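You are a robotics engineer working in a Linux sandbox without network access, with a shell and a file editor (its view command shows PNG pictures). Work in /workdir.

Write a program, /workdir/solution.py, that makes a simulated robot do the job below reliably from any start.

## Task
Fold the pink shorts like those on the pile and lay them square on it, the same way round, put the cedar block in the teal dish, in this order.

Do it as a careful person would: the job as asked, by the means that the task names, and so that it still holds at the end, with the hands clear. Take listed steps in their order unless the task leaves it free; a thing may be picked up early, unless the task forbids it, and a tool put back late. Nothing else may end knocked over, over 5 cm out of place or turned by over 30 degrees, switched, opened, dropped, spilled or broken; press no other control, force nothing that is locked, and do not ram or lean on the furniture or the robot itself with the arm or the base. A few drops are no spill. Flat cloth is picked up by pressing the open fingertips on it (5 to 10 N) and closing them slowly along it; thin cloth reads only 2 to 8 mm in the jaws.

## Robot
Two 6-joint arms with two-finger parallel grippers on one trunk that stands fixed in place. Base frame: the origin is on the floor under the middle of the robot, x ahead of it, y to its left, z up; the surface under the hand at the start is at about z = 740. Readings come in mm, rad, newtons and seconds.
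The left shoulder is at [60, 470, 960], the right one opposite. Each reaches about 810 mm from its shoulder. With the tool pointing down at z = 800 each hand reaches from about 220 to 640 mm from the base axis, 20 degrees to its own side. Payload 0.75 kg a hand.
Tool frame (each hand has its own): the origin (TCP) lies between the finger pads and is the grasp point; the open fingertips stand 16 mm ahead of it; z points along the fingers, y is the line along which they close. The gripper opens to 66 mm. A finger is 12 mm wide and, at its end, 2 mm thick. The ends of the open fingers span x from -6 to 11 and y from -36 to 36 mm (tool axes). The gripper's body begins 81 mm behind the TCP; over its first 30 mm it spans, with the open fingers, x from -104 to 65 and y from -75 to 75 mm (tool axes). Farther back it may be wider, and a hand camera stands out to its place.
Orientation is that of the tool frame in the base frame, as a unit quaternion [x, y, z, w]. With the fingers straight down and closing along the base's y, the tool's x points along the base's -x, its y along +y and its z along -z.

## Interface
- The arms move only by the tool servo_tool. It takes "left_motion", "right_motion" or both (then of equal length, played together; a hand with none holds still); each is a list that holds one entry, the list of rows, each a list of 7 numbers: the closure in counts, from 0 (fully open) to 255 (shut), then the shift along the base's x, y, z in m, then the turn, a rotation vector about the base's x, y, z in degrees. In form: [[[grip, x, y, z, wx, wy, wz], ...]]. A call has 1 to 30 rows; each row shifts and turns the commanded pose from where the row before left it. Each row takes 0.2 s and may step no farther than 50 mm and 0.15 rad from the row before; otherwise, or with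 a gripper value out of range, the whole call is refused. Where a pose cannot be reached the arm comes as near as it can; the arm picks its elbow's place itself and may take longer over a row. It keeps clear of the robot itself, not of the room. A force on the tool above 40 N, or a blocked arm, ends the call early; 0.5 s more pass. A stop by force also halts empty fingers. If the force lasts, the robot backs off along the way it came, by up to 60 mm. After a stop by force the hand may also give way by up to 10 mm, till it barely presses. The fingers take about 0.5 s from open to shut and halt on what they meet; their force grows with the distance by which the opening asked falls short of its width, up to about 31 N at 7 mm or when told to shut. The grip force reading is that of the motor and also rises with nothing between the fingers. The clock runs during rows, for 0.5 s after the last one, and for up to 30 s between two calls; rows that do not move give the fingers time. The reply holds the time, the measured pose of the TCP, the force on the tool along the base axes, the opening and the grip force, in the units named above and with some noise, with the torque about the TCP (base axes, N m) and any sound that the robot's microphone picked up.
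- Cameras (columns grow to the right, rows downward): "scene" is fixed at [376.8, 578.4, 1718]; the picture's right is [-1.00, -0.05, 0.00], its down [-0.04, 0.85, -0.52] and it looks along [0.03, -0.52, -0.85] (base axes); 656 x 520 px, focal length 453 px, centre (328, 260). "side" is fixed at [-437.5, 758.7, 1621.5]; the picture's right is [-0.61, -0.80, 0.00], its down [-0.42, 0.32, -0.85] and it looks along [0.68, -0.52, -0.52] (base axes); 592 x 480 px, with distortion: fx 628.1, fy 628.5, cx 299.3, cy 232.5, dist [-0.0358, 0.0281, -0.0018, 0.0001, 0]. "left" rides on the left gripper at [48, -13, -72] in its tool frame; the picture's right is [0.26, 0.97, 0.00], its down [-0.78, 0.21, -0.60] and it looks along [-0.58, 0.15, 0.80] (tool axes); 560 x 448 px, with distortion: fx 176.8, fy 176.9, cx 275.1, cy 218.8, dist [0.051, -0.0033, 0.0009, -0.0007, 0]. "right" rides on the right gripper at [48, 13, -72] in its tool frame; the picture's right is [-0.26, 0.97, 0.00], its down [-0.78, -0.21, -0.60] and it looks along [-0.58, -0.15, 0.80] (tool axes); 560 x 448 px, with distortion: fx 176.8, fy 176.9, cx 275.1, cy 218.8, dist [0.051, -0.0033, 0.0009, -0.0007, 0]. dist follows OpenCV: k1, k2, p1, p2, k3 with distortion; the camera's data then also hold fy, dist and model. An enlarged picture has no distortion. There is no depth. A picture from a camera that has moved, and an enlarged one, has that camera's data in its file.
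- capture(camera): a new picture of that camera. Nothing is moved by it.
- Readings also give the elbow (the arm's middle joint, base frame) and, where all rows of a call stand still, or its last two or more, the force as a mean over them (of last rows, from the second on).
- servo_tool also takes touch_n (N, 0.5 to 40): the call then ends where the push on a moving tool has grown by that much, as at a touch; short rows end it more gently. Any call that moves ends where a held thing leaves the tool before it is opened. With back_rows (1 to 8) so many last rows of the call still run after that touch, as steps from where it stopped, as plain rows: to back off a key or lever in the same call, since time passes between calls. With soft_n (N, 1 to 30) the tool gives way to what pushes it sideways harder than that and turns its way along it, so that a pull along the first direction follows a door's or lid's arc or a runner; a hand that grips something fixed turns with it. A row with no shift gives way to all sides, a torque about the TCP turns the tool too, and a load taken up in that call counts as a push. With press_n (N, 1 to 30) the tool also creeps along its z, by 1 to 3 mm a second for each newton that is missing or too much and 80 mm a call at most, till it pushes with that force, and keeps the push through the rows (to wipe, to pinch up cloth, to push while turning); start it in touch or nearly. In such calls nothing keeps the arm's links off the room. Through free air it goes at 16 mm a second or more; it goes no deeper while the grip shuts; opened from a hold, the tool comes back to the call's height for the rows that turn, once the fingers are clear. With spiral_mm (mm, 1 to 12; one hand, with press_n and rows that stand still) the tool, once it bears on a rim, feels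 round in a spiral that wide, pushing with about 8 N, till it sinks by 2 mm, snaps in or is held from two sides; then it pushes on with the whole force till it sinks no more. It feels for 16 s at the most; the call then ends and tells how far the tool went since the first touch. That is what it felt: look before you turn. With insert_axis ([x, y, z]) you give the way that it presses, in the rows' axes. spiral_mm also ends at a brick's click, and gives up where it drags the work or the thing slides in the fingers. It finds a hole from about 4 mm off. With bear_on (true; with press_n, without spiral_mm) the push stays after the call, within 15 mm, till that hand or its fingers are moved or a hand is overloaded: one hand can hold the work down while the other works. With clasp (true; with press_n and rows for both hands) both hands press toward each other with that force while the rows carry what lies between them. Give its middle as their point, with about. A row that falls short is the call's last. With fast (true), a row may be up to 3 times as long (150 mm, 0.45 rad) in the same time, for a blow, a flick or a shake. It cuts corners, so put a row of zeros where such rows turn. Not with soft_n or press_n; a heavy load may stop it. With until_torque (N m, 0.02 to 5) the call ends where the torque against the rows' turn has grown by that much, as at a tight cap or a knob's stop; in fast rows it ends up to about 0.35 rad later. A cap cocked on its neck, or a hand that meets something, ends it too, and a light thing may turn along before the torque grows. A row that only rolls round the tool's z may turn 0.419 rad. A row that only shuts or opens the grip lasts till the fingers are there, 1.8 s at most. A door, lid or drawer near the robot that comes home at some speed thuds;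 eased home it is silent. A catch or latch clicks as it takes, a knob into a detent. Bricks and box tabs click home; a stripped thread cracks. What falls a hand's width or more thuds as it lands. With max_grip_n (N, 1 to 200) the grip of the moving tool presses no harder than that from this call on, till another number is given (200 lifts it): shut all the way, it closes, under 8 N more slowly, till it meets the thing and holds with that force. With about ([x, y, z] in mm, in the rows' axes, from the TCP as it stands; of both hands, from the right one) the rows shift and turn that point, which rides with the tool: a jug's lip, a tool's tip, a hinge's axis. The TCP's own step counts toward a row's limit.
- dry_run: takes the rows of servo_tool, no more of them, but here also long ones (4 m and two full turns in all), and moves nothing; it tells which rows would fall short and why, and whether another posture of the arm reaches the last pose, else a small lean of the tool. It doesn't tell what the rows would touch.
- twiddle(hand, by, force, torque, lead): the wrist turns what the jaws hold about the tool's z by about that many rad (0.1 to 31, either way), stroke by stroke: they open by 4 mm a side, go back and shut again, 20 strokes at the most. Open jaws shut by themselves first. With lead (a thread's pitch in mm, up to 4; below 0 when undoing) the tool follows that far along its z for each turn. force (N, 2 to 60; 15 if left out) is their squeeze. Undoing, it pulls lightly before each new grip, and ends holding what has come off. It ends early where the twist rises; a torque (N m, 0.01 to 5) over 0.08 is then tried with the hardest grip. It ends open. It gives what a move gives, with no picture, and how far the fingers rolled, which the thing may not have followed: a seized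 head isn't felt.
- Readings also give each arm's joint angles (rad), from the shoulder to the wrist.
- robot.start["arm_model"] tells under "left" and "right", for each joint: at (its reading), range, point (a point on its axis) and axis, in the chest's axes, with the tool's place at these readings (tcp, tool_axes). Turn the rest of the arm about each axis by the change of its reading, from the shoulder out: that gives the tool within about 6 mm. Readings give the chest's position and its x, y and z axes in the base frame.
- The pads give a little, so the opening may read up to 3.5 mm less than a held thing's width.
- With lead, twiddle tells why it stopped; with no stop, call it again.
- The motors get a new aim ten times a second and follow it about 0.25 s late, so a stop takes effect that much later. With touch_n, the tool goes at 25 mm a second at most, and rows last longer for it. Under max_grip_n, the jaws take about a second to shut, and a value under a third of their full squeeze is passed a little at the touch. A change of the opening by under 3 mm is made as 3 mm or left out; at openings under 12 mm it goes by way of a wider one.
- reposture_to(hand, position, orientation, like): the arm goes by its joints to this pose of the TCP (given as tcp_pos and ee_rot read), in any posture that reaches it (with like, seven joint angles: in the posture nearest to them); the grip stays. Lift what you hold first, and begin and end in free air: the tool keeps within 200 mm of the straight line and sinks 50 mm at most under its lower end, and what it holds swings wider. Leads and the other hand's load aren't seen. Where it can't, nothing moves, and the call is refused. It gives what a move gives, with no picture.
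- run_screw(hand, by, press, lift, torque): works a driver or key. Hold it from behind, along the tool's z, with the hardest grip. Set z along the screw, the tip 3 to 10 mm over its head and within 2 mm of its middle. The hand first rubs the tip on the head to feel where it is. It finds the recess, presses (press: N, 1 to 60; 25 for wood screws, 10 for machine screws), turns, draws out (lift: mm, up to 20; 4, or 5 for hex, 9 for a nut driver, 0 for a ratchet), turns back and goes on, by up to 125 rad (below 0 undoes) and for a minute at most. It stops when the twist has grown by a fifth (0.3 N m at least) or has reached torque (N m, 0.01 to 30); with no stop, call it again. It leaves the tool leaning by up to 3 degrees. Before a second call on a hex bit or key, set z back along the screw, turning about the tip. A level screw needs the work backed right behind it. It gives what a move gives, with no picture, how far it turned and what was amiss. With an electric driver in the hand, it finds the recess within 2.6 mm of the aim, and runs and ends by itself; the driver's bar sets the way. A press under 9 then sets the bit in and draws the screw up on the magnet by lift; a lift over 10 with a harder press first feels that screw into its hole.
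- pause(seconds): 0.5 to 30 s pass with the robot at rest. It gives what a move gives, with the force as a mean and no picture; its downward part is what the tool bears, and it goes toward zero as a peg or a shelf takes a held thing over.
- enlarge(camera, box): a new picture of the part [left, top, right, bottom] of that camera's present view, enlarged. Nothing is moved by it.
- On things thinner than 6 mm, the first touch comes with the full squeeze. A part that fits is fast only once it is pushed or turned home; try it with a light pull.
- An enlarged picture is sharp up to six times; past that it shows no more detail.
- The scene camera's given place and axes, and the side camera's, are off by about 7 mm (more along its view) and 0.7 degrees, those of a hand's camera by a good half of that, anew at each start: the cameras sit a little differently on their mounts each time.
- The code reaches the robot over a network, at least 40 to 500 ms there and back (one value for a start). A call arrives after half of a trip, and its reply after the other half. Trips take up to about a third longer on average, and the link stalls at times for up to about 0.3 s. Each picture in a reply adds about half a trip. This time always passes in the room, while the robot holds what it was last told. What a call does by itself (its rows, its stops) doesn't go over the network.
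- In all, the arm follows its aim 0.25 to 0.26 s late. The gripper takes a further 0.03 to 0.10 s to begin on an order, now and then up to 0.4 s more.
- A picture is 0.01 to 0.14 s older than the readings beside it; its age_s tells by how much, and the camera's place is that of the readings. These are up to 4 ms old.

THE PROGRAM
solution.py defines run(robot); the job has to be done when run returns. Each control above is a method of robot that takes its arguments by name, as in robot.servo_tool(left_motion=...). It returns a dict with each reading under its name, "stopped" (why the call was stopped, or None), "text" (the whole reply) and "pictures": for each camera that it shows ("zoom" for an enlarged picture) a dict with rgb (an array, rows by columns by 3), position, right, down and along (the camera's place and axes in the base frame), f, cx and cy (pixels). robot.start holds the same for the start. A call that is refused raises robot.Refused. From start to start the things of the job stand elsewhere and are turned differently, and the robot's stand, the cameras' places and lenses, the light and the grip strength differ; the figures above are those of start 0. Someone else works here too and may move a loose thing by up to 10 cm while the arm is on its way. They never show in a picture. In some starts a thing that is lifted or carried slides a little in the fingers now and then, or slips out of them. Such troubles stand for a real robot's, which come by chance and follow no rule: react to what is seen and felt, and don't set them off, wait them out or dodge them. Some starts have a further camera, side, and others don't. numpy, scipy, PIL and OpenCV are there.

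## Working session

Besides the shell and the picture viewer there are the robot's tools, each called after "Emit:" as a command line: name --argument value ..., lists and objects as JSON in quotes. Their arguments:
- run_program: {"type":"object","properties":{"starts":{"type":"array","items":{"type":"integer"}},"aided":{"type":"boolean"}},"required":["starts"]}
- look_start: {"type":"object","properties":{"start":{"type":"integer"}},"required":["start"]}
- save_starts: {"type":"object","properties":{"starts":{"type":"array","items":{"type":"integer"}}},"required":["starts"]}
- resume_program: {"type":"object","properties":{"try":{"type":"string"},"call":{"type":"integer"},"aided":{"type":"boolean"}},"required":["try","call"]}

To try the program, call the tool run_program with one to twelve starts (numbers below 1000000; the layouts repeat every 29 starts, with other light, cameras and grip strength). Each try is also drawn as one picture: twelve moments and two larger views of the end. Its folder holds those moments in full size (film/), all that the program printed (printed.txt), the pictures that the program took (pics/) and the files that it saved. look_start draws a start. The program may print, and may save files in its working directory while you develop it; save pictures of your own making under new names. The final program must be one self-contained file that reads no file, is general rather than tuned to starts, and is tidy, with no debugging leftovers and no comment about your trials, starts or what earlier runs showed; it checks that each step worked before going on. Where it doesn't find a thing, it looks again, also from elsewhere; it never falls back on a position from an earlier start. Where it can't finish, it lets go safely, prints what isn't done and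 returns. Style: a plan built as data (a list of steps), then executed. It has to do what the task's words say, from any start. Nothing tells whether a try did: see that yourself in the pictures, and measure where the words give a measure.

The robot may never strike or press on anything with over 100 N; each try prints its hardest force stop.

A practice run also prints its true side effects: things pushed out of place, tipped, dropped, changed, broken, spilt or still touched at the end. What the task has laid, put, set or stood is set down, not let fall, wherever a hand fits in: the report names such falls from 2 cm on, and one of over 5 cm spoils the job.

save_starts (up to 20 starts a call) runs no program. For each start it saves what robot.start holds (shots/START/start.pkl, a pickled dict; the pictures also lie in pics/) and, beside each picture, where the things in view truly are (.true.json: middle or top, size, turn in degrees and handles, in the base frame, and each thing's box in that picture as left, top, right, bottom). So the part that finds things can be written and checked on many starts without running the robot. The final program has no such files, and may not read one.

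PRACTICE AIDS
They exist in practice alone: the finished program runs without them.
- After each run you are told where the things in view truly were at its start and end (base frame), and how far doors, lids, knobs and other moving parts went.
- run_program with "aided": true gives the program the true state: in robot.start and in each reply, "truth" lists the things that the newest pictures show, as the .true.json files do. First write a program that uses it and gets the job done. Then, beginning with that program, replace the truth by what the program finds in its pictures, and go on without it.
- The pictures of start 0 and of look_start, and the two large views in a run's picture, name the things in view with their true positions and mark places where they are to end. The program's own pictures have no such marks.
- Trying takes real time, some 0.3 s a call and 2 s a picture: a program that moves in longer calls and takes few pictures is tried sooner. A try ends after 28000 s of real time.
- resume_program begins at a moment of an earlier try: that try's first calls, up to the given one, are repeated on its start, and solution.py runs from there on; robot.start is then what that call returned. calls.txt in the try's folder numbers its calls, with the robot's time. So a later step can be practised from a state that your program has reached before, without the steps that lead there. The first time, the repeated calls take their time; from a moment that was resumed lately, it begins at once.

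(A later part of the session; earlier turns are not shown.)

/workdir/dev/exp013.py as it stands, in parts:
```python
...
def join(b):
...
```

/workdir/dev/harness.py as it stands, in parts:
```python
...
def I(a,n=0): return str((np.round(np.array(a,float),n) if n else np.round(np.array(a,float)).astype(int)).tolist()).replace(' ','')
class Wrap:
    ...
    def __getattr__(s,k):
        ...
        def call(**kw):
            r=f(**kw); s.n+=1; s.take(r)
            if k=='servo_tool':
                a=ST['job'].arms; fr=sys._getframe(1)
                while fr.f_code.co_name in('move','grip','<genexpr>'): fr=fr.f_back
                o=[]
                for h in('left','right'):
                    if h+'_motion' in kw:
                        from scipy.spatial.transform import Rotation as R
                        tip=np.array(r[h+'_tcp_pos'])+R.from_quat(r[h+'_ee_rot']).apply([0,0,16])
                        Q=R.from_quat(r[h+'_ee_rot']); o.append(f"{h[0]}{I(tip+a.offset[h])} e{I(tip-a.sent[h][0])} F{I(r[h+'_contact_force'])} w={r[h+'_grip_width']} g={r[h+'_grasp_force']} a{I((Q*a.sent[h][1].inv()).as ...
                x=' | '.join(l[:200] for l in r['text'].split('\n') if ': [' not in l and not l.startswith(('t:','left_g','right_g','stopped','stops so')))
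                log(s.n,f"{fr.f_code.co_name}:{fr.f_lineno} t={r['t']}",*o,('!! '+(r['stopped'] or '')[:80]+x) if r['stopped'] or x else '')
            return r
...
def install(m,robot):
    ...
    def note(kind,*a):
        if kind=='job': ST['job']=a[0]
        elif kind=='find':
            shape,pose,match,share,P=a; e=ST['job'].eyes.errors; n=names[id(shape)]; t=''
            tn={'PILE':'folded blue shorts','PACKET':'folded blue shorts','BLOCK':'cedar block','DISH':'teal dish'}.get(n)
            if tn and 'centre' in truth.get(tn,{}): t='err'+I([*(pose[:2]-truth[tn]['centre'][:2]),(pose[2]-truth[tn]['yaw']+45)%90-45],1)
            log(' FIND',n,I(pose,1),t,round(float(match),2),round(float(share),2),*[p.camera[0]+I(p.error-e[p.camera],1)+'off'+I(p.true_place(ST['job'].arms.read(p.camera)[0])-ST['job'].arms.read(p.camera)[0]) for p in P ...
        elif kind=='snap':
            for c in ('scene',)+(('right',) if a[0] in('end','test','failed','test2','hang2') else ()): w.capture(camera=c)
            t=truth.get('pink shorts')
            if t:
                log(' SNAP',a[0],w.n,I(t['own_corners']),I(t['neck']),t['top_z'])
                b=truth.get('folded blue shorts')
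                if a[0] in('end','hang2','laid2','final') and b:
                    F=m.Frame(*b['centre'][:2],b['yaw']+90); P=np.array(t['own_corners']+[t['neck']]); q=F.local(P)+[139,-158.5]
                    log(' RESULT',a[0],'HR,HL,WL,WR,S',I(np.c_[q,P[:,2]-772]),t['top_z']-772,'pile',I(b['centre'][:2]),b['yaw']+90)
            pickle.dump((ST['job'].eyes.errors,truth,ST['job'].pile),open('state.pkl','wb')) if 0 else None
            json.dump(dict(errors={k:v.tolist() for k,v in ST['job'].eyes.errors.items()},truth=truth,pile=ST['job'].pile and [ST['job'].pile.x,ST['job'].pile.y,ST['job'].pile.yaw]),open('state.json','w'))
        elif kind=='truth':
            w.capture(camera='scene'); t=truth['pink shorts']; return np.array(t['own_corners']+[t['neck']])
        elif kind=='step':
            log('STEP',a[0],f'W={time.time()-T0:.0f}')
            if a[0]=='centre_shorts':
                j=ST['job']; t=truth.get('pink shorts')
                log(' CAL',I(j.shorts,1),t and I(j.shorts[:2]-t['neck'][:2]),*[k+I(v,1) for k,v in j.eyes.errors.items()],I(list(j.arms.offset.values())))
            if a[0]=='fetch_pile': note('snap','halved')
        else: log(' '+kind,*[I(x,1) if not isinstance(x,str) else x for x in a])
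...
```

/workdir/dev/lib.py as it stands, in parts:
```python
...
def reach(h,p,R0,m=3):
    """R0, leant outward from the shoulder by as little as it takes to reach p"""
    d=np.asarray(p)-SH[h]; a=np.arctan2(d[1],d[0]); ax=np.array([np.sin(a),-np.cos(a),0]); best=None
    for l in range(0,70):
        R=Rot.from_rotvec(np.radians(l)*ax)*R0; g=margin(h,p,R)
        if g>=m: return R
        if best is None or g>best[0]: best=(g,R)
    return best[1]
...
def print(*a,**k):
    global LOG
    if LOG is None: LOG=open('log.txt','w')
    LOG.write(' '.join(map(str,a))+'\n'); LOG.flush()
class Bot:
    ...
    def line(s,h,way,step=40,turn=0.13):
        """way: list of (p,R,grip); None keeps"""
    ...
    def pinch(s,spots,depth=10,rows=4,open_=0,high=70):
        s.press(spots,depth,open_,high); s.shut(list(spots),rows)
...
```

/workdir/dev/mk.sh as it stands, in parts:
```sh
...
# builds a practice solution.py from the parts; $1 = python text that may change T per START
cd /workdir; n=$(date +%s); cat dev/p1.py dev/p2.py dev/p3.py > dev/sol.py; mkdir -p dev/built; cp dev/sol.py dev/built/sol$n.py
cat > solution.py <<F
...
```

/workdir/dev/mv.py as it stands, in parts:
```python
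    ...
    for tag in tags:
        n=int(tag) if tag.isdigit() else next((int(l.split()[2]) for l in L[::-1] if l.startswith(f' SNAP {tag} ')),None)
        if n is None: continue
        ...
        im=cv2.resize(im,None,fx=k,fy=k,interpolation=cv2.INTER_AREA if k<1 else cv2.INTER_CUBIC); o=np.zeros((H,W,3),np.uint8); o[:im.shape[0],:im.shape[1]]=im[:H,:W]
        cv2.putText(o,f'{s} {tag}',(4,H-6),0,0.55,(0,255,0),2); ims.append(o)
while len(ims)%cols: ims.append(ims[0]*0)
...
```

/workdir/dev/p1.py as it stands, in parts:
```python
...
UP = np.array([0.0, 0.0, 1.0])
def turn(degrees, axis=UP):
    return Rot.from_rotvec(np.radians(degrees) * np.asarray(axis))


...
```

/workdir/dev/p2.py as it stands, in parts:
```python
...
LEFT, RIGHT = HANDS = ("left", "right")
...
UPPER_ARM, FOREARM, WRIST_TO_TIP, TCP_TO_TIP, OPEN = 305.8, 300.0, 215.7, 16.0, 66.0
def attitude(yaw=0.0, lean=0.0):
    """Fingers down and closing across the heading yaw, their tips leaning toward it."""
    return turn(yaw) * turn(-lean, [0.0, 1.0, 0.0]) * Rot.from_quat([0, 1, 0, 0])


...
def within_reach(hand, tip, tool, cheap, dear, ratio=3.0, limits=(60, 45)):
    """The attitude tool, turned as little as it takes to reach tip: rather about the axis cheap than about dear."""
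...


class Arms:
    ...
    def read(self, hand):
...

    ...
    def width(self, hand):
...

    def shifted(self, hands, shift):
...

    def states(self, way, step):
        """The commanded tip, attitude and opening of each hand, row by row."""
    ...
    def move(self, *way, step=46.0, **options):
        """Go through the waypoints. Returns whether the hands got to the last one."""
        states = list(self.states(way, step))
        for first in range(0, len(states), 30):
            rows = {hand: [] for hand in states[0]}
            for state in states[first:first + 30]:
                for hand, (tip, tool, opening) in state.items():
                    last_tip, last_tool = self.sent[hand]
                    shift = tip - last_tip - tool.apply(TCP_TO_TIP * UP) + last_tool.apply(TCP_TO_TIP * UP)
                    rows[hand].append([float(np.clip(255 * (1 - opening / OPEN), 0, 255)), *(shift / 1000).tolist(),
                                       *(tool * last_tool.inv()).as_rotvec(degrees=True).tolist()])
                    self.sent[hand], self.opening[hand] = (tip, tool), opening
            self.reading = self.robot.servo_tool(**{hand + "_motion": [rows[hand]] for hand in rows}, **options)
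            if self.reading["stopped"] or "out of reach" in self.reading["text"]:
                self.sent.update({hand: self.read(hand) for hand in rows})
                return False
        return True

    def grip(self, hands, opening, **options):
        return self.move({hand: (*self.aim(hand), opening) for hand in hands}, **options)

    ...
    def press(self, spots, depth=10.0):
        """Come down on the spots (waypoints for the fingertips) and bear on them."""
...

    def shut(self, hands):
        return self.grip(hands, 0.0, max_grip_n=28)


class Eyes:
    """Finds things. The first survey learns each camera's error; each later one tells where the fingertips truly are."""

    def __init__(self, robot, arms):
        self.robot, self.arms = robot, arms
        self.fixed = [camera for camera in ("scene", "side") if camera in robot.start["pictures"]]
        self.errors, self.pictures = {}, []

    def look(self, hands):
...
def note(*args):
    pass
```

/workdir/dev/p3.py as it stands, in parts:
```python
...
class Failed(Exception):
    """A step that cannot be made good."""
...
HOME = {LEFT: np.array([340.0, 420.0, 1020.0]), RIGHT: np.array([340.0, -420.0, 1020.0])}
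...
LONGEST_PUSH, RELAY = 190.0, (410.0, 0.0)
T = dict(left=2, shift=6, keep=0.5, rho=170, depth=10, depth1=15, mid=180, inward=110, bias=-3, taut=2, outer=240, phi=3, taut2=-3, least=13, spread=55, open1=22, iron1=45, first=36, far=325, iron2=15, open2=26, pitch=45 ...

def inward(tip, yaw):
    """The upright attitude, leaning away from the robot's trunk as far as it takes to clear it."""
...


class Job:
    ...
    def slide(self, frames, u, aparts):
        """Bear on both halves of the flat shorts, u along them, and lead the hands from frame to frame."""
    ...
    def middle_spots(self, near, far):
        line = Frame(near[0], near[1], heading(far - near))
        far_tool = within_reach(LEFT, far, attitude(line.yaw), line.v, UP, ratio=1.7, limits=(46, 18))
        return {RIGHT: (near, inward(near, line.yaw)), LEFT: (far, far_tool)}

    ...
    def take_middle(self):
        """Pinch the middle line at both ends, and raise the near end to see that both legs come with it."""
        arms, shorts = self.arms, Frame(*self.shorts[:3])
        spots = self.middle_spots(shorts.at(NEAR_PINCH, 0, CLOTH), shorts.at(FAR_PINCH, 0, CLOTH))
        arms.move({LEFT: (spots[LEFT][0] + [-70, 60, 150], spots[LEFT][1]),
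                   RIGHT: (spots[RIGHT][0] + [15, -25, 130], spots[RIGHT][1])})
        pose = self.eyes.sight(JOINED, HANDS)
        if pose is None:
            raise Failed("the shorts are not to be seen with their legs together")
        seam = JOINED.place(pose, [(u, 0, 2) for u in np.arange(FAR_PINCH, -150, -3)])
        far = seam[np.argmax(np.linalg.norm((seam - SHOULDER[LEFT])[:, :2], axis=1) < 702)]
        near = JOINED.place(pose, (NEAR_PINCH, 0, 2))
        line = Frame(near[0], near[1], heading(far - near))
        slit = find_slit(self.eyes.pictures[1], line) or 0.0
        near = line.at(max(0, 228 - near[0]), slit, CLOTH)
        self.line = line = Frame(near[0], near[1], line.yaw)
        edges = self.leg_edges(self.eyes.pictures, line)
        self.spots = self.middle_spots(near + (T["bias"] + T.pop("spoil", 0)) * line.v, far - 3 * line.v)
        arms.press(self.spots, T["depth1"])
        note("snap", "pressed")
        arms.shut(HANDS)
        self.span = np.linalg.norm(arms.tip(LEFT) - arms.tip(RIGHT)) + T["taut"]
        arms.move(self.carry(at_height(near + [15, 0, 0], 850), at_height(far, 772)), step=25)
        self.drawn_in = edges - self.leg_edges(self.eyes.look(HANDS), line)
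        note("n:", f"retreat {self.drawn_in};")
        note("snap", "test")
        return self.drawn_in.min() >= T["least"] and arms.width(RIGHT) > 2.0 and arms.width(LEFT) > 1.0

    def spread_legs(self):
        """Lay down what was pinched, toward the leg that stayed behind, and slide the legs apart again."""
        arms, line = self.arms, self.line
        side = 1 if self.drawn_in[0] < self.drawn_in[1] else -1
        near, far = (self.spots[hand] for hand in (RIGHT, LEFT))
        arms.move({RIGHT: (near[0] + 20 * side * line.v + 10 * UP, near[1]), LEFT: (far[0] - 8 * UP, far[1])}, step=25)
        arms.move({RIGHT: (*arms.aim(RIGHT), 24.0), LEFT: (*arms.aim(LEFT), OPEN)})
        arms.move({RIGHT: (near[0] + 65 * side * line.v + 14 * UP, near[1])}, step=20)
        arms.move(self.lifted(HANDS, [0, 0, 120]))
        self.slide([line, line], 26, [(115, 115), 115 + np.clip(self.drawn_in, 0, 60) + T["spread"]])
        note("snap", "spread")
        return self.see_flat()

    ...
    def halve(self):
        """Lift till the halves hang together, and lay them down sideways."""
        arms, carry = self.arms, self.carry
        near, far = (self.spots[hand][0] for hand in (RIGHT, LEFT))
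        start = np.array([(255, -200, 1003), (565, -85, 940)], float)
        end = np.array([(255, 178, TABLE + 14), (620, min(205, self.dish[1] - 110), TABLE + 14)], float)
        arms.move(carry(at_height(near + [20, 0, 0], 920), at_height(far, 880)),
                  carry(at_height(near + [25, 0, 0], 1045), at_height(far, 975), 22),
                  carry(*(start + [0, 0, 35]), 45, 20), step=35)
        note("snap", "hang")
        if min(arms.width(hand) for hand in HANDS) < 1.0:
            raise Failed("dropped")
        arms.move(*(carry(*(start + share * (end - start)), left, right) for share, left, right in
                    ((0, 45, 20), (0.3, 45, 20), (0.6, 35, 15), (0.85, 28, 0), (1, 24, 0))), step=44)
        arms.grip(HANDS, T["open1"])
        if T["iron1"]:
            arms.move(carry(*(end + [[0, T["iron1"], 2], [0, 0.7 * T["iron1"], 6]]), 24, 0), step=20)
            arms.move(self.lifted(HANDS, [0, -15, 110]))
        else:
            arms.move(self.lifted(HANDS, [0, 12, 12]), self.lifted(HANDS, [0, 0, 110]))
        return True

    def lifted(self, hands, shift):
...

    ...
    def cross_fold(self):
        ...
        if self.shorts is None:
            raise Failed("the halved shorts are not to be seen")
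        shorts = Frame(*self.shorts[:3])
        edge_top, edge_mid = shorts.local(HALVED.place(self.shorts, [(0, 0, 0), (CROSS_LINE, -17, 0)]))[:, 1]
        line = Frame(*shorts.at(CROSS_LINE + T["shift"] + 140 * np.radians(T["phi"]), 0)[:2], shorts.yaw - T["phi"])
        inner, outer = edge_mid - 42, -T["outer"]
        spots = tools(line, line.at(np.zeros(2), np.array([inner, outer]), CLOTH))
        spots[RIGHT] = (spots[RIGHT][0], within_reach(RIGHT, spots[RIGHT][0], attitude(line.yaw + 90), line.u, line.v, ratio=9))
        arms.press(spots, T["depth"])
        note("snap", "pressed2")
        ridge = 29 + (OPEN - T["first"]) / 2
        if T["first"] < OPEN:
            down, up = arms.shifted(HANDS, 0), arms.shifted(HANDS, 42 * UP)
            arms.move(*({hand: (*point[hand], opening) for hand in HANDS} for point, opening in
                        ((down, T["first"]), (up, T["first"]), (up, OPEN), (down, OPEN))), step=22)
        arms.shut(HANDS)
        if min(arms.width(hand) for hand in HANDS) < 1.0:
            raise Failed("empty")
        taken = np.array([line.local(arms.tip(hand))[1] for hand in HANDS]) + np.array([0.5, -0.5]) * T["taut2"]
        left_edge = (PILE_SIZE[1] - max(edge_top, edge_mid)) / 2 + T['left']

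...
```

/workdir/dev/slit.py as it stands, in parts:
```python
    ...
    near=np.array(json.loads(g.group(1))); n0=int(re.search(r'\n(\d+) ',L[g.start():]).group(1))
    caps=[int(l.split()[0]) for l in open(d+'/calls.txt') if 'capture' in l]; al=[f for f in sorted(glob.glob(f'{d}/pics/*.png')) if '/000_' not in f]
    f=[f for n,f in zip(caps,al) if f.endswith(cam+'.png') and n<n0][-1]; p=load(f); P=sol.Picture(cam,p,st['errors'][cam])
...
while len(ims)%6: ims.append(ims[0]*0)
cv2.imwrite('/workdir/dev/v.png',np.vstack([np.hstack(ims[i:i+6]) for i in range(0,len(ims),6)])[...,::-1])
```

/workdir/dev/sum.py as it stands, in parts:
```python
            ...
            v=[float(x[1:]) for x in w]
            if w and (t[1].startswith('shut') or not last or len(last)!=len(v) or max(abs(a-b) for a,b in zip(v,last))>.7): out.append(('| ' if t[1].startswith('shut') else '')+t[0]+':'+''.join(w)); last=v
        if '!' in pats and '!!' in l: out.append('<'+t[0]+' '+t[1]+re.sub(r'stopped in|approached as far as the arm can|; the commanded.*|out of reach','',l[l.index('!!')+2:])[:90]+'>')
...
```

View /workdir/dev/v1.png

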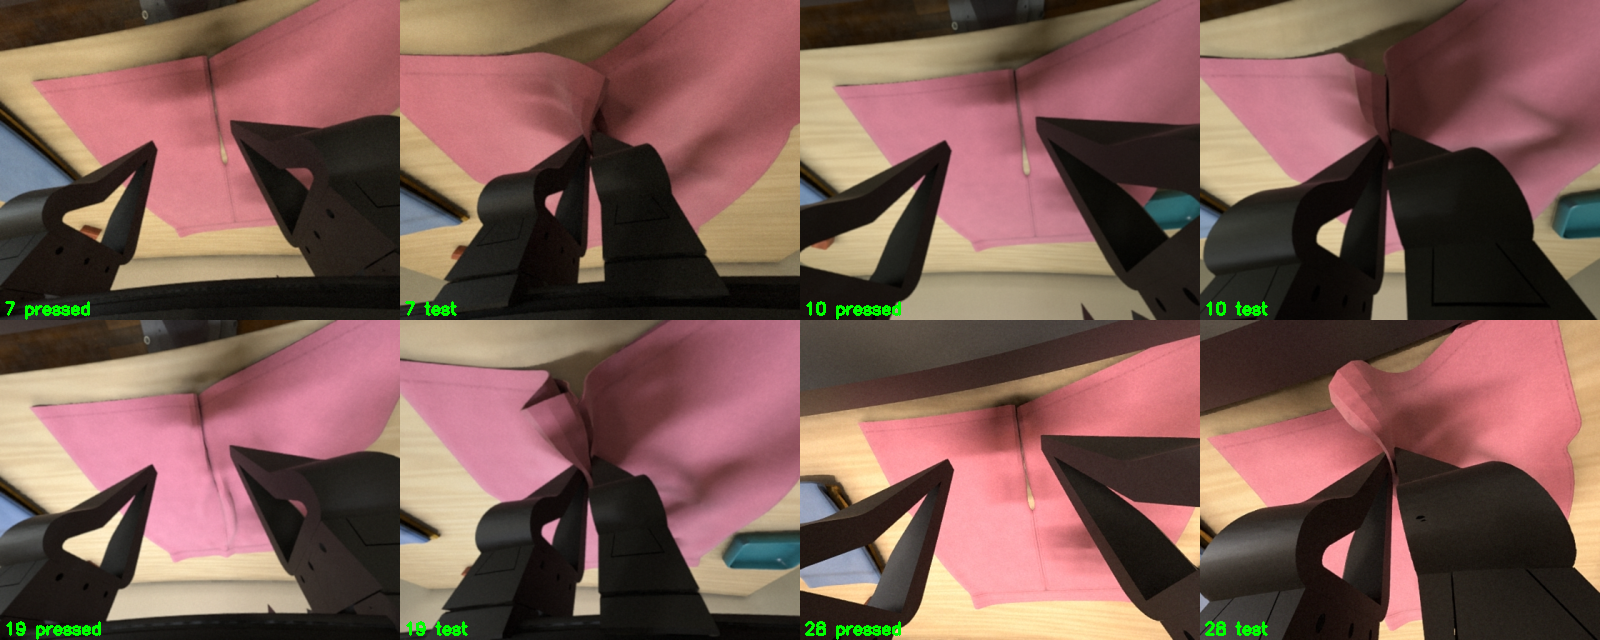

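```bash
cd /workdir && cp dev/p3.py dev/p3_021.py && cp dev/p2.py dev/p2_021.py && python3 - <<'E'
import re
p=open('dev/p1.py').read()
if 'import re\n' not in p: p='import re\n'+p
open('dev/p1.py','w').write(p)
p=open('dev/p2.py').read()
old=p[p.index('            if self.reading["stopped"] or "out of reach"'):p.index('    def grip(self')]
new='''            short = re.findall(r"(left|right) hand out of reach.*?row (\\d+).*?short by ([\\d.]+)", self.reading["text"])
            if self.reading["stopped"]:
                self.sent.update({hand: self.read(hand) for hand in rows})
            elif short:
                for hand, (tip, tool, self.opening[hand]) in states[first + int(short[0][1]) - 1].items():
                    self.sent[hand] = (tip, tool)
                self.sent.update({hand: self.read(hand) for hand, _, gap in short if float(gap) > 10})
            if self.reading["stopped"] or short:
                return False
        return True

'''
p=p.replace(old,new)
old=p[p.index('    def shut(self'):p.index('class Eyes')]
new='''    def pinch(self, spots, depth, first=OPEN):
        """Gather flat cloth between the fingers; a part stroke to the opening first deepens the catch."""
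        self.press(spots, depth)
        note("snap", "pressed")
        if first < OPEN:
            down, up = self.shifted(spots, 0), self.shifted(spots, 40 * UP)
            self.grip(spots, first)
            self.move(up, step=25)
            self.move({hand: (*up[hand], OPEN) for hand in spots})
            self.move(down, step=15)
        self.grip(spots, 0.0, max_grip_n=T["squeeze"])
        note("snap", "shut")


'''
p=p.replace(old,new)
open('dev/p2.py','w').write(p)

p=open('dev/p3.py').read()
p=p.replace('T = dict(left=2,','T = dict(squeeze=28, tilts=[0], firsts=[66], rounds=0, left=2,')
p=p.replace('''within_reach(LEFT, far, attitude(line.yaw), line.v, UP, ratio=1.7, limits=(46, 18))
        return {RIGHT: (near, inward(near, line.yaw)), LEFT: (far, far_tool)}''','''within_reach(LEFT, far - 12 * UP, attitude(line.yaw), line.v, UP, ratio=1.7, limits=(46, 18))
        return {RIGHT: (near, turn(T["tilts"][0], line.u) * inward(near, line.yaw)), LEFT: (far, far_tool)}''')
p=p.replace('''        arms.press(self.spots, T["depth1"])
        note("snap", "pressed")
        arms.shut(HANDS)
''','''        note("n:", f"tilt {T['tilts'][0]} first {T['firsts'][0]}")
        arms.pinch(self.spots, T["depth1"], T["firsts"][0])
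        T["tilts"], T["firsts"] = np.roll(T["tilts"], -1), np.roll(T["firsts"], -1)
''')
p=p.replace('''        return self.drawn_in.min() >= T["least"] and arms.width(RIGHT) > 2.0 and arms.width(LEFT) > 1.0
''','''        T["rounds"] -= 1
        if T["rounds"] > 0:
            return False
        return self.drawn_in.min() >= max(T["least"], 0.38 * self.drawn_in.max()) and arms.width(RIGHT) > 2.0 and arms.width(LEFT) > 1.0
''')
old=p[p.index('        arms.move({RIGHT: (near[0] + 20 * side'):p.index('        self.slide([line, line], 26')]
new='''        arms.move({LEFT: (far[0] - 8 * UP, far[1])}, step=25)
        arms.grip([LEFT], OPEN)
        arms.move(self.lifted([LEFT], [0, 0, 100]), {LEFT: (HOME[LEFT], attitude())})

        def beside(aside, height):
            tip = near[0] + aside * side * line.v + height * UP
            return {RIGHT: (tip, within_reach(RIGHT, tip, near[1], line.u, line.v))}

        arms.move(beside(20, 10), step=25)
        arms.grip([RIGHT], 24.0)
        arms.move(beside(65, 14), beside(65, 120), step=20)
'''
p=p.replace(old,new)
old=p[p.index('        arms.press(spots, T["depth"])\n        note("snap", "pressed2")'):p.index('        if min(arms.width(hand) for hand in HANDS) < 1.0:\n            raise Failed("empty")')]
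new='''        ridge = 29 + (OPEN - T["first"]) / 2
        arms.pinch(spots, T["depth"], T["first"])
'''
p=p.replace(old,new)
p=p.replace('depth1=15','depth1=12')
open('dev/p3.py','w').write(p)

h=open('dev/harness.py').read()
h=h.replace("""F{I(r[h+'_contact_force'])} w=""","""F{I(r[h+'_contact_force'])} w=""").replace("""g={r[h+'_grasp_force']} a""","""g={r[h+'_grasp_force']} M{I(r[h+'_torque'],2)} a""")
h=h.replace("if a[0] in('end','test','failed','test2','hang2')","if a[0] in('end','test','failed','test2','hang2','pressed','shut')")
h=h.replace("in('move','grip','<genexpr>')","in('move','grip','<genexpr>')")
open('dev/harness.py','w').write(h)
s=open('dev/sum.py').read()
s=s.replace("t[1].startswith('shut')","t[1].startswith(('shut','pinch'))")
open('dev/sum.py','w').write(s)
E
dev/mk.sh "k=[7,10,19,26,33,36,21,28,3,5,23,37].index(START); T.update(steps=4,rounds=3,tilts=[[-3,0,3],[0,3,-3],[3,-3,0]][k%3])" && T="dict(steps=6,rounds=2)" python3 dev/mock.py 7 3 | head -20
```

```text
  reach halve 625 left -49 [592.0, 219.0, 767.0] [0.65, -0.26, -0.71]
start 7 time 79
  reach halve 625 left -11 [617.0, 220.0, 768.0] [0.6, -0.27, -0.75]
start 3 time 79
```

Emit:
run_program --starts '[7,10,19,26,33,36,21,28,3,5,23,37]' --aided true

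```text
start 7: the program ran to its end; ended at 142 s after 125 calls; force stops 0; side effects: fs shorts is still touched; picture: runs/022_start7/film.png
truly, at the start (base frame, mm): pink shorts middle [476.0, 40.0, 743.0], its own corners (two of the hem, then the upper outer ends) [[238.0, -277.0, 746.0], [238.0, 357.0, 746.0], [718.0, 239.0, 746.0], [717.0, -155.0, 750.0]], the middle of its top edge [718.0, 40.0, 743.0], 100% lying open; cedar block middle [646.0, -395.0, 751.0], turned -134.0 degrees; teal dish top [451.0, 439.0, 744.0], turned -82.0 degrees; teal dish middle [451.0, 439.0, 751.0], turned -82.0 degrees; folded blue shorts middle [367.0, -443.0, 764.0], turned -84.0 degrees; folded yellow shorts middle [373.0, -448.0, 748.0], turned -87.0 degrees
truly, at the end (base frame, mm): pink shorts middle [460.0, 63.0, 758.0], its own corners (two of the hem, then the upper outer ends) [[197.0, -119.0, 756.0], [193.0, 233.0, 752.0], [682.0, 239.0, 744.0], [685.0, -108.0, 753.0]], the middle of its top edge [693.0, 73.0, 773.0], 77% lying open; cedar block middle [646.0, -395.0, 751.0], turned -134.0 degrees; teal dish top [451.0, 439.0, 744.0], turned -82.0 degrees; teal dish middle [451.0, 439.0, 751.0], turned -82.0 degrees

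start 10: the program ran to its end; ended at 134 s after 125 calls; force stops 0; side effects: fs shorts is still touched; picture: runs/022_start10/film.png
truly, at the start (base frame, mm): pink shorts middle [476.0, -60.0, 743.0], its own corners (two of the hem, then the upper outer ends) [[238.0, -377.0, 746.0], [238.0, 257.0, 746.0], [718.0, 139.0, 746.0], [717.0, -255.0, 750.0]], the middle of its top edge [718.0, -60.0, 743.0], 100% lying open; cedar block middle [615.0, -551.0, 751.0], turned 141.0 degrees; teal dish top [531.0, 336.0, 744.0], turned -76.0 degrees; folded blue shorts middle [410.0, -549.0, 764.0], turned -85.0 degrees; folded yellow shorts middle [417.0, -554.0, 748.0], turned -88.0 degrees; teal dish middle [531.0, 336.0, 751.0], turned -76.0 degrees
truly, at the end (base frame, mm): pink shorts middle [446.0, 55.0, 755.0], its own corners (two of the hem, then the upper outer ends) [[191.0, -152.0, 754.0], [185.0, 261.0, 753.0], [671.0, 218.0, 744.0], [681.0, -114.0, 750.0]], the middle of its top edge [676.0, 48.0, 760.0], 80% lying open; cedar block middle [615.0, -551.0, 751.0], turned 141.0 degrees; teal dish top [531.0, 336.0, 744.0], turned -76.0 degrees; teal dish middle [531.0, 336.0, 751.0], turned -76.0 degrees

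start 19: the program ran to its end; ended at 170 s after 148 calls; force stops 0; side effects: none; picture: runs/022_start19/film.png
truly, at the start (base frame, mm): pink shorts middle [476.0, -60.0, 743.0], its own corners (two of the hem, then the upper outer ends) [[238.0, -377.0, 746.0], [238.0, 257.0, 746.0], [718.0, 139.0, 746.0], [717.0, -255.0, 750.0]], the middle of its top edge [718.0, -60.0, 743.0], 100% lying open; cedar block middle [721.0, -427.0, 751.0], turned -169.0 degrees; teal dish top [585.0, 321.0, 744.0], turned -84.0 degrees; folded blue shorts middle [391.0, -545.0, 764.0], turned -83.0 degrees; folded yellow shorts middle [398.0, -550.0, 748.0], turned -86.0 degrees; teal dish middle [585.0, 321.0, 751.0], turned -84.0 degrees
truly, at the end (base frame, mm): pink shorts middle [412.0, 34.0, 744.0], its own corners (two of the hem, then the upper outer ends) [[170.0, -213.0, 729.0], [170.0, 263.0, 695.0], [635.0, 234.0, 746.0], [652.0, -149.0, 752.0]], the middle of its top edge [648.0, 43.0, 756.0], 88% lying open; cedar block middle [721.0, -427.0, 751.0], turned -169.0 degrees; teal dish top [585.0, 321.0, 744.0], turned -84.0 degrees; teal dish middle [585.0, 321.0, 751.0], turned -84.0 degrees
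Not done: take_middle

start 26: the program ran to its end; ended at 130 s after 125 calls; force stops 0; side effects: fs shorts is still touched; picture: runs/022_start26/film.png
truly, at the start (base frame, mm): pink shorts middle [476.0, -10.0, 743.0], its own corners (two of the hem, then the upper outer ends) [[238.0, -327.0, 746.0], [238.0, 307.0, 746.0], [718.0, 189.0, 746.0], [717.0, -205.0, 750.0]], the middle of its top edge [718.0, -10.0, 743.0], 100% lying open; cedar block middle [635.0, -452.0, 751.0], turned -126.0 degrees; teal dish top [624.0, 378.0, 744.0], turned -103.0 degrees; folded blue shorts middle [413.0, -486.0, 764.0], turned -89.0 degrees
truly, at the end (base frame, mm): pink shorts middle [435.0, 45.0, 757.0], its own corners (two of the hem, then the upper outer ends) [[223.0, -199.0, 755.0], [166.0, 175.0, 685.0], [617.0, 256.0, 745.0], [698.0, -70.0, 749.0]], the middle of its top edge [664.0, 99.0, 759.0], 78% lying open; cedar block middle [635.0, -452.0, 751.0], turned -126.0 degrees; teal dish top [624.0, 378.0, 744.0], turned -103.0 degrees; teal dish middle [624.0, 378.0, 751.0], turned -103.0 degrees

start 33: the program ran to its end; ended at 62 s after 61 calls; force stops 0; side effects: none; picture: runs/022_start33/film.png
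truly, at the start (base frame, mm): pink shorts middle [476.0, 90.0, 743.0], its own corners (two of the hem, then the upper outer ends) [[238.0, -227.0, 746.0], [238.0, 407.0, 746.0], [718.0, 289.0, 746.0], [717.0, -105.0, 750.0]], the middle of its top edge [718.0, 90.0, 743.0], 100% lying open; cedar block middle [651.0, -271.0, 751.0], turned -57.0 degrees; teal dish top [627.0, 440.0, 744.0], turned -99.0 degrees; folded blue shorts middle [407.0, -418.0, 764.0], turned -89.0 degrees; folded yellow shorts middle [414.0, -424.0, 748.0], turned -91.0 degrees; teal dish middle [627.0, 440.0, 751.0], turned -99.0 degrees
truly, at the end (base frame, mm): pink shorts middle [432.0, 58.0, 744.0], its own corners (two of the hem, then the upper outer ends) [[253.0, -253.0, 749.0], [158.0, 315.0, 742.0], [634.0, 263.0, 746.0], [692.0, -74.0, 750.0]], the middle of its top edge [652.0, 96.0, 777.0], 87% lying open; cedar block middle [651.0, -271.0, 751.0], turned -57.0 degrees; teal dish top [627.0, 440.0, 744.0], turned -99.0 degrees; folded blue shorts middle [407.0, -418.0, 764.0], turned -89.0 degrees; folded yellow shorts middle [414.0, -424.0, 748.0], turned -91.0 degrees
Not done: take_middle

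start 36: the program ran to its end; ended at 222 s after 148 calls; force stops 0; side effects: none; picture: runs/022_start36/film.png
truly, at the start (base frame, mm): pink shorts middle [476.0, 40.0, 743.0], its own corners (two of the hem, then the upper outer ends) [[238.0, -277.0, 746.0], [238.0, 357.0, 746.0], [718.0, 239.0, 746.0], [717.0, -155.0, 750.0]], the middle of its top edge [718.0, 40.0, 743.0], 100% lying open; cedar block middle [646.0, -395.0, 751.0], turned -134.0 degrees; teal dish top [451.0, 439.0, 744.0], turned -82.0 degrees; teal dish middle [451.0, 439.0, 751.0], turned -82.0 degrees; folded blue shorts middle [367.0, -443.0, 764.0], turned -84.0 degrees; folded yellow shorts middle [373.0, -448.0, 748.0], turned -87.0 degrees
truly, at the end (base frame, mm): pink shorts middle [421.0, 39.0, 744.0], its own corners (two of the hem, then the upper outer ends) [[238.0, -227.0, 755.0], [167.0, 182.0, 656.0], [581.0, 289.0, 746.0], [698.0, -80.0, 749.0]], the middle of its top edge [654.0, 109.0, 751.0], 84% lying open; cedar block middle [646.0, -395.0, 751.0], turned -134.0 degrees; teal dish top [451.0, 439.0, 744.0], turned -82.0 degrees; folded blue shorts middle [367.0, -443.0, 764.0], turned -84.0 degrees; folded yellow shorts middle [373.0, -448.0, 748.0], turned -87.0 degrees; teal dish middle [451.0, 439.0, 751.0], turned -82.0 degrees
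Not done: take_middle

start 21: the program ran to its end; ended at 182 s after 146 calls; force stops 0; side effects: none; picture: runs/022_start21/film.png
truly, at the start (base frame, mm): pink shorts middle [426.0, 40.0, 743.0], its own corners (two of the hem, then the upper outer ends) [[188.0, -277.0, 746.0], [188.0, 357.0, 746.0], [668.0, 239.0, 746.0], [667.0, -155.0, 750.0]], the middle of its top edge [668.0, 40.0, 743.0], 100% lying open; cedar block middle [719.0, -252.0, 751.0], turned -98.0 degrees; teal dish top [638.0, 364.0, 744.0], turned -117.0 degrees; folded blue shorts middle [342.0, -457.0, 764.0], turned -80.0 degrees; folded yellow shorts middle [349.0, -462.0, 748.0], turned -83.0 degrees; teal dish middle [638.0, 364.0, 751.0], turned -117.0 degrees
truly, at the end (base frame, mm): pink shorts middle [421.0, 69.0, 744.0], its own corners (two of the hem, then the upper outer ends) [[160.0, -164.0, 744.0], [182.0, 331.0, 742.0], [665.0, 251.0, 745.0], [646.0, -140.0, 750.0]], the middle of its top edge [655.0, 54.0, 747.0], 91% lying open; cedar block middle [719.0, -252.0, 751.0], turned -98.0 degrees; teal dish top [638.0, 364.0, 744.0], turned -117.0 degrees; teal dish middle [638.0, 364.0, 751.0], turned -117.0 degrees; folded blue shorts middle [342.0, -457.0, 764.0], turned -80.0 degrees; folded yellow shorts middle [349.0, -462.0, 748.0], turned -83.0 degrees
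Not done: take_middle

start 28: the program ran to its end; ended at 104 s after 102 calls; force stops 0; side effects: none; picture: runs/022_start28/film.png
truly, at the start (base frame, mm): pink shorts middle [426.0, 40.0, 743.0], its own corners (two of the hem, then the upper outer ends) [[188.0, -277.0, 746.0], [188.0, 357.0, 746.0], [668.0, 239.0, 746.0], [667.0, -155.0, 750.0]], the middle of its top edge [668.0, 40.0, 743.0], 100% lying open; cedar block middle [655.0, -400.0, 751.0], turned 0.0 degrees; teal dish top [550.0, 409.0, 744.0], turned -112.0 degrees; folded blue shorts middle [406.0, -473.0, 764.0], turned -90.0 degrees; teal dish middle [550.0, 409.0, 751.0], turned -112.0 degrees
truly, at the end (base frame, mm): pink shorts middle [362.0, 46.0, 744.0], its own corners (two of the hem, then the upper outer ends) [[198.0, -255.0, 744.0], [127.0, 303.0, 676.0], [560.0, 239.0, 745.0], [625.0, -81.0, 749.0]], the middle of its top edge [574.0, 70.0, 783.0], 80% lying open; cedar block middle [655.0, -400.0, 751.0], turned 0.0 degrees; teal dish top [550.0, 409.0, 744.0], turned -112.0 degrees; folded blue shorts middle [406.0, -473.0, 764.0], turned -90.0 degrees; folded yellow shorts middle [412.0, -478.0, 748.0], turned -93.0 degrees; teal dish middle [550.0, 409.0, 751.0], turned -112.0 degrees
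Not done: take_middle

start 3: the program ran to its end; ended at 202 s after 143 calls; force stops 0; side effects: none; picture: runs/022_start3/film.png
truly, at the start (base frame, mm): pink shorts middle [426.0, 90.0, 743.0], its own corners (two of the hem, then the upper outer ends) [[188.0, -227.0, 746.0], [188.0, 407.0, 746.0], [668.0, 289.0, 746.0], [667.0, -105.0, 750.0]], the middle of its top edge [668.0, 90.0, 743.0], 100% lying open; cedar block middle [638.0, -433.0, 751.0], turned -116.0 degrees; teal dish top [612.0, 424.0, 744.0], turned -82.0 degrees; folded blue shorts middle [359.0, -423.0, 764.0], turned -89.0 degrees; folded yellow shorts middle [365.0, -428.0, 748.0], turned -92.0 degrees; teal dish middle [612.0, 424.0, 751.0], turned -82.0 degrees
truly, at the end (base frame, mm): pink shorts middle [378.0, 77.0, 744.0], its own corners (two of the hem, then the upper outer ends) [[161.0, -251.0, 749.0], [157.0, 381.0, 755.0], [616.0, 249.0, 745.0], [606.0, -101.0, 752.0]], the middle of its top edge [600.0, 72.0, 771.0], 91% lying open; cedar block middle [638.0, -433.0, 751.0], turned -116.0 degrees; teal dish top [612.0, 424.0, 744.0], turned -82.0 degrees; folded blue shorts middle [359.0, -423.0, 764.0], turned -89.0 degrees; folded yellow shorts middle [365.0, -428.0, 748.0], turned -92.0 degrees
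Not done: take_middle

start 5: the program ran to its end; ended at 171 s after 125 calls; force stops 0; side effects: fs shorts is still touched; picture: runs/022_start5/film.png
truly, at the start (base frame, mm): pink shorts middle [426.0, 90.0, 743.0], its own corners (two of the hem, then the upper outer ends) [[188.0, -227.0, 746.0], [188.0, 407.0, 746.0], [668.0, 289.0, 746.0], [667.0, -105.0, 750.0]], the middle of its top edge [668.0, 90.0, 743.0], 100% lying open; cedar block middle [659.0, -393.0, 751.0], turned -101.0 degrees; teal dish top [521.0, 498.0, 744.0], turned -113.0 degrees; folded blue shorts middle [310.0, -417.0, 764.0], turned -89.0 degrees; folded yellow shorts middle [317.0, -423.0, 748.0], turned -92.0 degrees; teal dish middle [521.0, 498.0, 751.0], turned -113.0 degrees
truly, at the end (base frame, mm): pink shorts middle [394.0, 63.0, 757.0], its own corners (two of the hem, then the upper outer ends) [[153.0, -151.0, 753.0], [117.0, 222.0, 744.0], [603.0, 258.0, 745.0], [636.0, -86.0, 749.0]], the middle of its top edge [626.0, 98.0, 773.0], 79% lying open; cedar block middle [659.0, -393.0, 751.0], turned -101.0 degrees; teal dish middle [521.0, 498.0, 751.0], turned -113.0 degrees; folded blue shorts middle [310.0, -417.0, 764.0], turned -89.0 degrees

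start 23: the program ran to its end; ended at 165 s after 102 calls; force stops 0; side effects: none; picture: runs/022_start23/film.png
truly, at the start (base frame, mm): pink shorts middle [426.0, -60.0, 743.0], its own corners (two of the hem, then the upper outer ends) [[188.0, -377.0, 746.0], [188.0, 257.0, 746.0], [668.0, 139.0, 746.0], [667.0, -255.0, 750.0]], the middle of its top edge [668.0, -60.0, 743.0], 100% lying open; cedar block middle [629.0, -427.0, 751.0], turned 170.0 degrees; teal dish top [586.0, 275.0, 744.0], turned -64.0 degrees; folded blue shorts middle [380.0, -547.0, 764.0], turned -93.0 degrees; folded yellow shorts middle [386.0, -553.0, 748.0], turned -96.0 degrees
truly, at the end (base frame, mm): pink shorts middle [392.0, 44.0, 744.0], its own corners (two of the hem, then the upper outer ends) [[168.0, -254.0, 752.0], [147.0, 341.0, 752.0], [606.0, 221.0, 741.0], [639.0, -124.0, 749.0]], the middle of its top edge [624.0, 46.0, 756.0], 93% lying open; cedar block middle [629.0, -427.0, 751.0], turned 170.0 degrees; teal dish top [586.0, 275.0, 744.0], turned -64.0 degrees; teal dish middle [586.0, 275.0, 751.0], turned -64.0 degrees; folded blue shorts middle [380.0, -547.0, 764.0], turned -93.0 degrees
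Not done: take_middle

start 37: the program ran to its end; ended at 124 s after 102 calls; force stops 0; side effects: none; picture: runs/022_start37/film.png
truly, at the start (base frame, mm): pink shorts middle [426.0, -10.0, 743.0], its own corners (two of the hem, then the upper outer ends) [[188.0, -327.0, 746.0], [188.0, 307.0, 746.0], [668.0, 189.0, 746.0], [667.0, -205.0, 750.0]], the middle of its top edge [668.0, -10.0, 743.0], 100% lying open; cedar block middle [614.0, -477.0, 751.0], turned 45.0 degrees; teal dish top [555.0, 341.0, 744.0], turned -103.0 degrees; teal dish middle [555.0, 341.0, 751.0], turned -103.0 degrees
truly, at the end (base frame, mm): pink shorts middle [392.0, 54.0, 744.0], its own corners (two of the hem, then the upper outer ends) [[164.0, -247.0, 753.0], [134.0, 274.0, 755.0], [620.0, 252.0, 747.0], [627.0, -112.0, 751.0]], the middle of its top edge [622.0, 63.0, 762.0], 87% lying open; cedar block middle [614.0, -477.0, 751.0], turned 45.0 degrees; teal dish top [555.0, 341.0, 744.0], turned -103.0 degrees; folded blue shorts middle [333.0, -503.0, 764.0], turned -94.0 degrees; teal dish middle [555.0, 341.0, 751.0], turned -103.0 degrees; folded yellow shorts middle [339.0, -509.0, 748.0], turned -97.0 degrees
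Not done: take_middle
```

```bash
cd /workdir && cat > dev/ps.py <<'E'
import sys,glob,re,json,numpy as np
run=sys.argv[1]
for f in sorted(glob.glob(f'/workdir/runs/{run}_start*/log.txt'),key=lambda f:int(f.split('start')[1].split('/')[0])):
    s=f.split('start')[1].split('/')[0]; L=open(f).read().split('\n'); o=''
    for i,l in enumerate(L):
        if 'gaps' in l: o+='\n'+s+' '+l[4:]
        if l.startswith(' slit'): o+=l
        if l.startswith(' n: tilt'): o+=l[3:]
        if l.startswith(' SNAP pressed'):
            m=[x for x in L[:i] if ' press:' in x][-1]; r=m[m.rindex(' r['):]; o+=' '+' '.join(r.split()[k] for k in(0,2,5,7))
        if l.startswith(' SNAP shut'):
            m=[x for x in L[:i] if ' pinch:' in x][-1]; r=m[m.rindex(' r['):]; o+=' '+r.split()[3]
        if 'retreat' in l: o+=l[3:]
        if '!!' in l: o+=' !'+l.split()[1]
        if l.startswith('PRINT'): o+=' FAIL'
    print(o,end='')
E
python3 dev/ps.py 022
```

```text
3 gaps [32.5 29.5]; slit 53.8 4.0 tilt 3 first 66 r[239,68,745] F[-6,-16,18] M[-0.59,-0.15,0.05] tilt=3.3 w=5.3 retreat [26 38];
3 gaps [32.5 29.5]; slit 57.7 -7.0 tilt -3 first 66 !press:407 r[226,75,755] F[-3,-6,2] M[0.08,0.09,-0.04] tilt=-3.2 w=1.8 retreat [36 -2];
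3 gaps [37.  47.5]; slit 21.9 -19.0 tilt 0 first 66 r[229,40,743] F[-7,-17,8] M[-0.35,0.01,0.11] tilt=-0.3 w=3.0 retreat [14 42]; FAIL
5 gaps [32.5 29.5]; slit 24.8 -34.0 tilt -3 first 66 !press:407 r[231,68,743] F[5,9,9] M[0.0,0.02,0.06] tilt=-3.0 w=4.2 retreat [32 24];
5 gaps [41.5 35.5]; slit 54.7 -9.0 tilt 0 first 66 r[231,55,742] F[-7,-17,10] M[-0.1,0.08,0.1] tilt=-0.4 w=3.8 retreat [52 34];
5 gaps [37. 43.]; slit 26.6 -34.0 tilt 3 first 66 r[229,35,743] F[-4,-12,13] M[-0.73,0.03,0.14] tilt=2.2 w=4.2 retreat [42 34];
7 gaps [31.  29.5]; slit 52.9 2.0 tilt -3 first 66 r[304,44,745] F[-7,-15,16] M[0.17,0.23,0.06] tilt=-1.7 w=5.0 retreat [ 8 18];
7 gaps [40. 37.]; slit 49.9 3.0 tilt 0 first 66 r[306,48,743] F[-7,-15,16] M[-0.18,0.21,0.0] tilt=1.0 w=4.1 retreat [22 32];
7 gaps [44.5 28. ]; slit 15.9 2.0 tilt 3 first 66 r[297,68,744] F[-7,-17,17] M[-0.73,0.23,-0.06] tilt=3.8 w=5.0 retreat [44 32];
10 gaps [29.5 31. ]; slit 54.3 6.0 tilt 0 first 66 r[288,34,743] F[-6,-12,17] M[-0.22,0.07,0.05] tilt=0.3 w=3.0 retreat [ 4 34];
10 gaps [32.5 32.5]; slit 57.6 2.0 tilt 3 first 66 r[285,42,745] F[-4,-10,20] M[-0.98,0.05,0.03] tilt=3.2 w=4.2 retreat [26 40];
10 gaps [32.5 29.5]; slit 68.0 -2.0 tilt -3 first 66 r[270,55,745] F[-6,-15,15] M[0.15,0.01,0.07] tilt=-2.4 w=4.5 retreat [22 28];
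19 gaps [28.  29.5]; slit 54.2 -2.0 tilt 3 first 66 r[295,24,748] F[-6,-11,22] M[-1.02,0.1,0.03] tilt=3.8 w=5.0 retreat [36 36];
19 gaps [37.  41.5]; slit 69.3 -3.0 tilt -3 first 66 !press:407 r[283,-9,747] F[-3,-6,16] M[0.2,0.23,0.15] tilt=-1.8 w=5.2 retreat [34 48];
19 gaps [38.5 29.5]; slit 27.2 -27.0 tilt 0 first 66 r[257,-10,748] F[-5,-11,19] M[-0.86,-0.13,0.14] tilt=0.3 w=7.9 retreat [ 2 40];
19 gaps [26.5 31. ]; FAIL
21 gaps [31.  29.5]; slit 91.8 -22.0 tilt -3 first 66 r[245,55,747] F[-4,-12,18] M[0.08,0.06,0.12] tilt=-3.1 w=7.5 retreat [12 30];
21 gaps [41.5 32.5]; slit 55.6 8.0 tilt 0 first 66 !press:404 r[248,85,806] F[-3,-8,7] M[-0.17,0.21,0.05] tilt=-0.2 w=0.0 retreat [-34  -2];
21 gaps [40.  32.5]; slit 54.0 14.0 tilt 3 first 66 !press:404 r[249,92,793] F[-9,-20,4] M[-0.21,0.15,0.09] tilt=2.3 w=0.0 retreat [0 0];
21 gaps [41.5 38.5]; FAIL
23 gaps [32.5 31. ]; slit 83.2 3.0 tilt 0 first 66 r[238,33,743] F[-4,-11,16] M[0.11,0.19,0.12] tilt=-0.4 w=3.5 retreat [26 30];
23 gaps [29.5 25. ]; slit 62.6 1.0 tilt 3 first 66 r[230,36,743] F[-2,-9,18] M[-0.93,0.11,0.13] tilt=1.4 w=3.5 retreat [36 38]; FAIL
26 gaps [26.5 29.5]; slit 61.4 1.0 tilt -3 first 66 r[314,31,745] F[-5,-10,17] M[0.15,0.24,0.12] tilt=-1.6 w=3.5 retreat [30 22];
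26 gaps [29.5 29.5]; slit 81.2 3.0 tilt 0 first 66 r[299,1,745] F[-4,-10,21] M[-1.03,0.09,-0.08] tilt=0.6 w=4.5 retreat [38 50];
26 gaps [20.5 29.5]; slit 66.1 3.0 tilt 3 first 66 r[279,11,747] F[-2,-6,21] M[-1.18,-0.08,0.03] tilt=3.6 w=7.5 retreat [32 40];
28 gaps [32.5 31. ]; slit 61.0 4.0 tilt 0 first 66 r[246,43,739] F[-7,-16,11] M[-0.19,0.04,0.05] tilt=0.3 w=3.9 retreat [36 40];
28 gaps [28.  38.5]; slit 84.9 -1.0 tilt 3 first 66 r[230,53,739] F[-6,-15,12] M[-0.62,0.13,0.08] tilt=2.9 w=4.3 retreat [50 38]; FAIL
33 gaps [31.  29.5]; slit 55.1 2.0 tilt 0 first 66 r[285,66,742] F[-7,-16,15] M[0.16,0.0,0.03] tilt=-0.3 w=4.1 retreat [34 30]; FAIL
36 gaps [29.5 29.5]; slit 66.0 0.0 tilt 3 first 66 r[285,44,745] F[-6,-14,17] M[-0.76,0.01,-0.01] tilt=3.4 w=4.3 retreat [26 38];
36 gaps [52.  29.5]; slit 36.7 20.0 tilt -3 first 66 r[284,72,744] F[-2,-5,13] M[0.1,0.03,0.03] tilt=-2.0 w=5.9 retreat [50 38];
36 gaps [31.  65.5]; slit 3.1 12.0 tilt 0 first 66 r[255,66,744] F[-7,-18,17] M[-0.58,0.1,0.11] tilt=0.5 w=7.0 retreat [48 -4];
36 gaps [38.5 37. ]; FAIL
37 gaps [29.5 31. ]; slit 63.3 3.0 tilt 3 first 66 r[261,28,740] F[-6,-14,12] M[-0.49,-0.04,0.03] tilt=3.2 w=5.4 retreat [26 38];
37 gaps [53.5 34. ]; slit 69.8 -31.0 tilt -3 first 66 r[236,31,742] F[-8,-17,12] M[0.17,0.07,0.06] tilt=-2.4 w=4.2 retreat [26 34]; FAIL
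```

```bash
cd /workdir && cat > dev/pv.py <<'E'
import sys,glob,cv2,numpy as np
# usage: pv.py run nth tags starts : crops of the right camera near the fingers
run,nth,tags=sys.argv[1],int(sys.argv[2]),sys.argv[3].split(','); cols=[]
for s in sys.argv[4:]:
    d=f'/workdir/runs/{run}_start{s}'; L=open(d+'/log.txt').read().split('\n')
    caps=[int(l.split()[0]) for l in open(d+'/calls.txt') if 'capture' in l]; al=[f for f in sorted(glob.glob(f'{d}/pics/*.png')) if '/000_' not in f]
    fs=[(n,f) for n,f in zip(caps,al) if f.endswith('right.png')]; col=[]
    for tag in tags:
        ns=[int(l.split()[2]) for l in L if l.startswith(f' SNAP {tag} ')]
        im=cv2.imread([f for k,f in fs if k<=ns[nth]][-1])[20:260,150:410].copy() if len(ns)>nth else np.zeros((240,260,3),np.uint8)
        im=(255*(im/255.)**.7).astype(np.uint8); cv2.putText(im,f'{s} {tag}',(4,234),0,0.55,(0,255,0),2); col.append(im)
    cols.append(np.vstack(col))
cv2.imwrite('/workdir/dev/v.png',np.hstack(cols))
E
python3 dev/pv.py 022 0 pressed,shut,test 10 7 21 19 36 33
```

```text
(no output)
```

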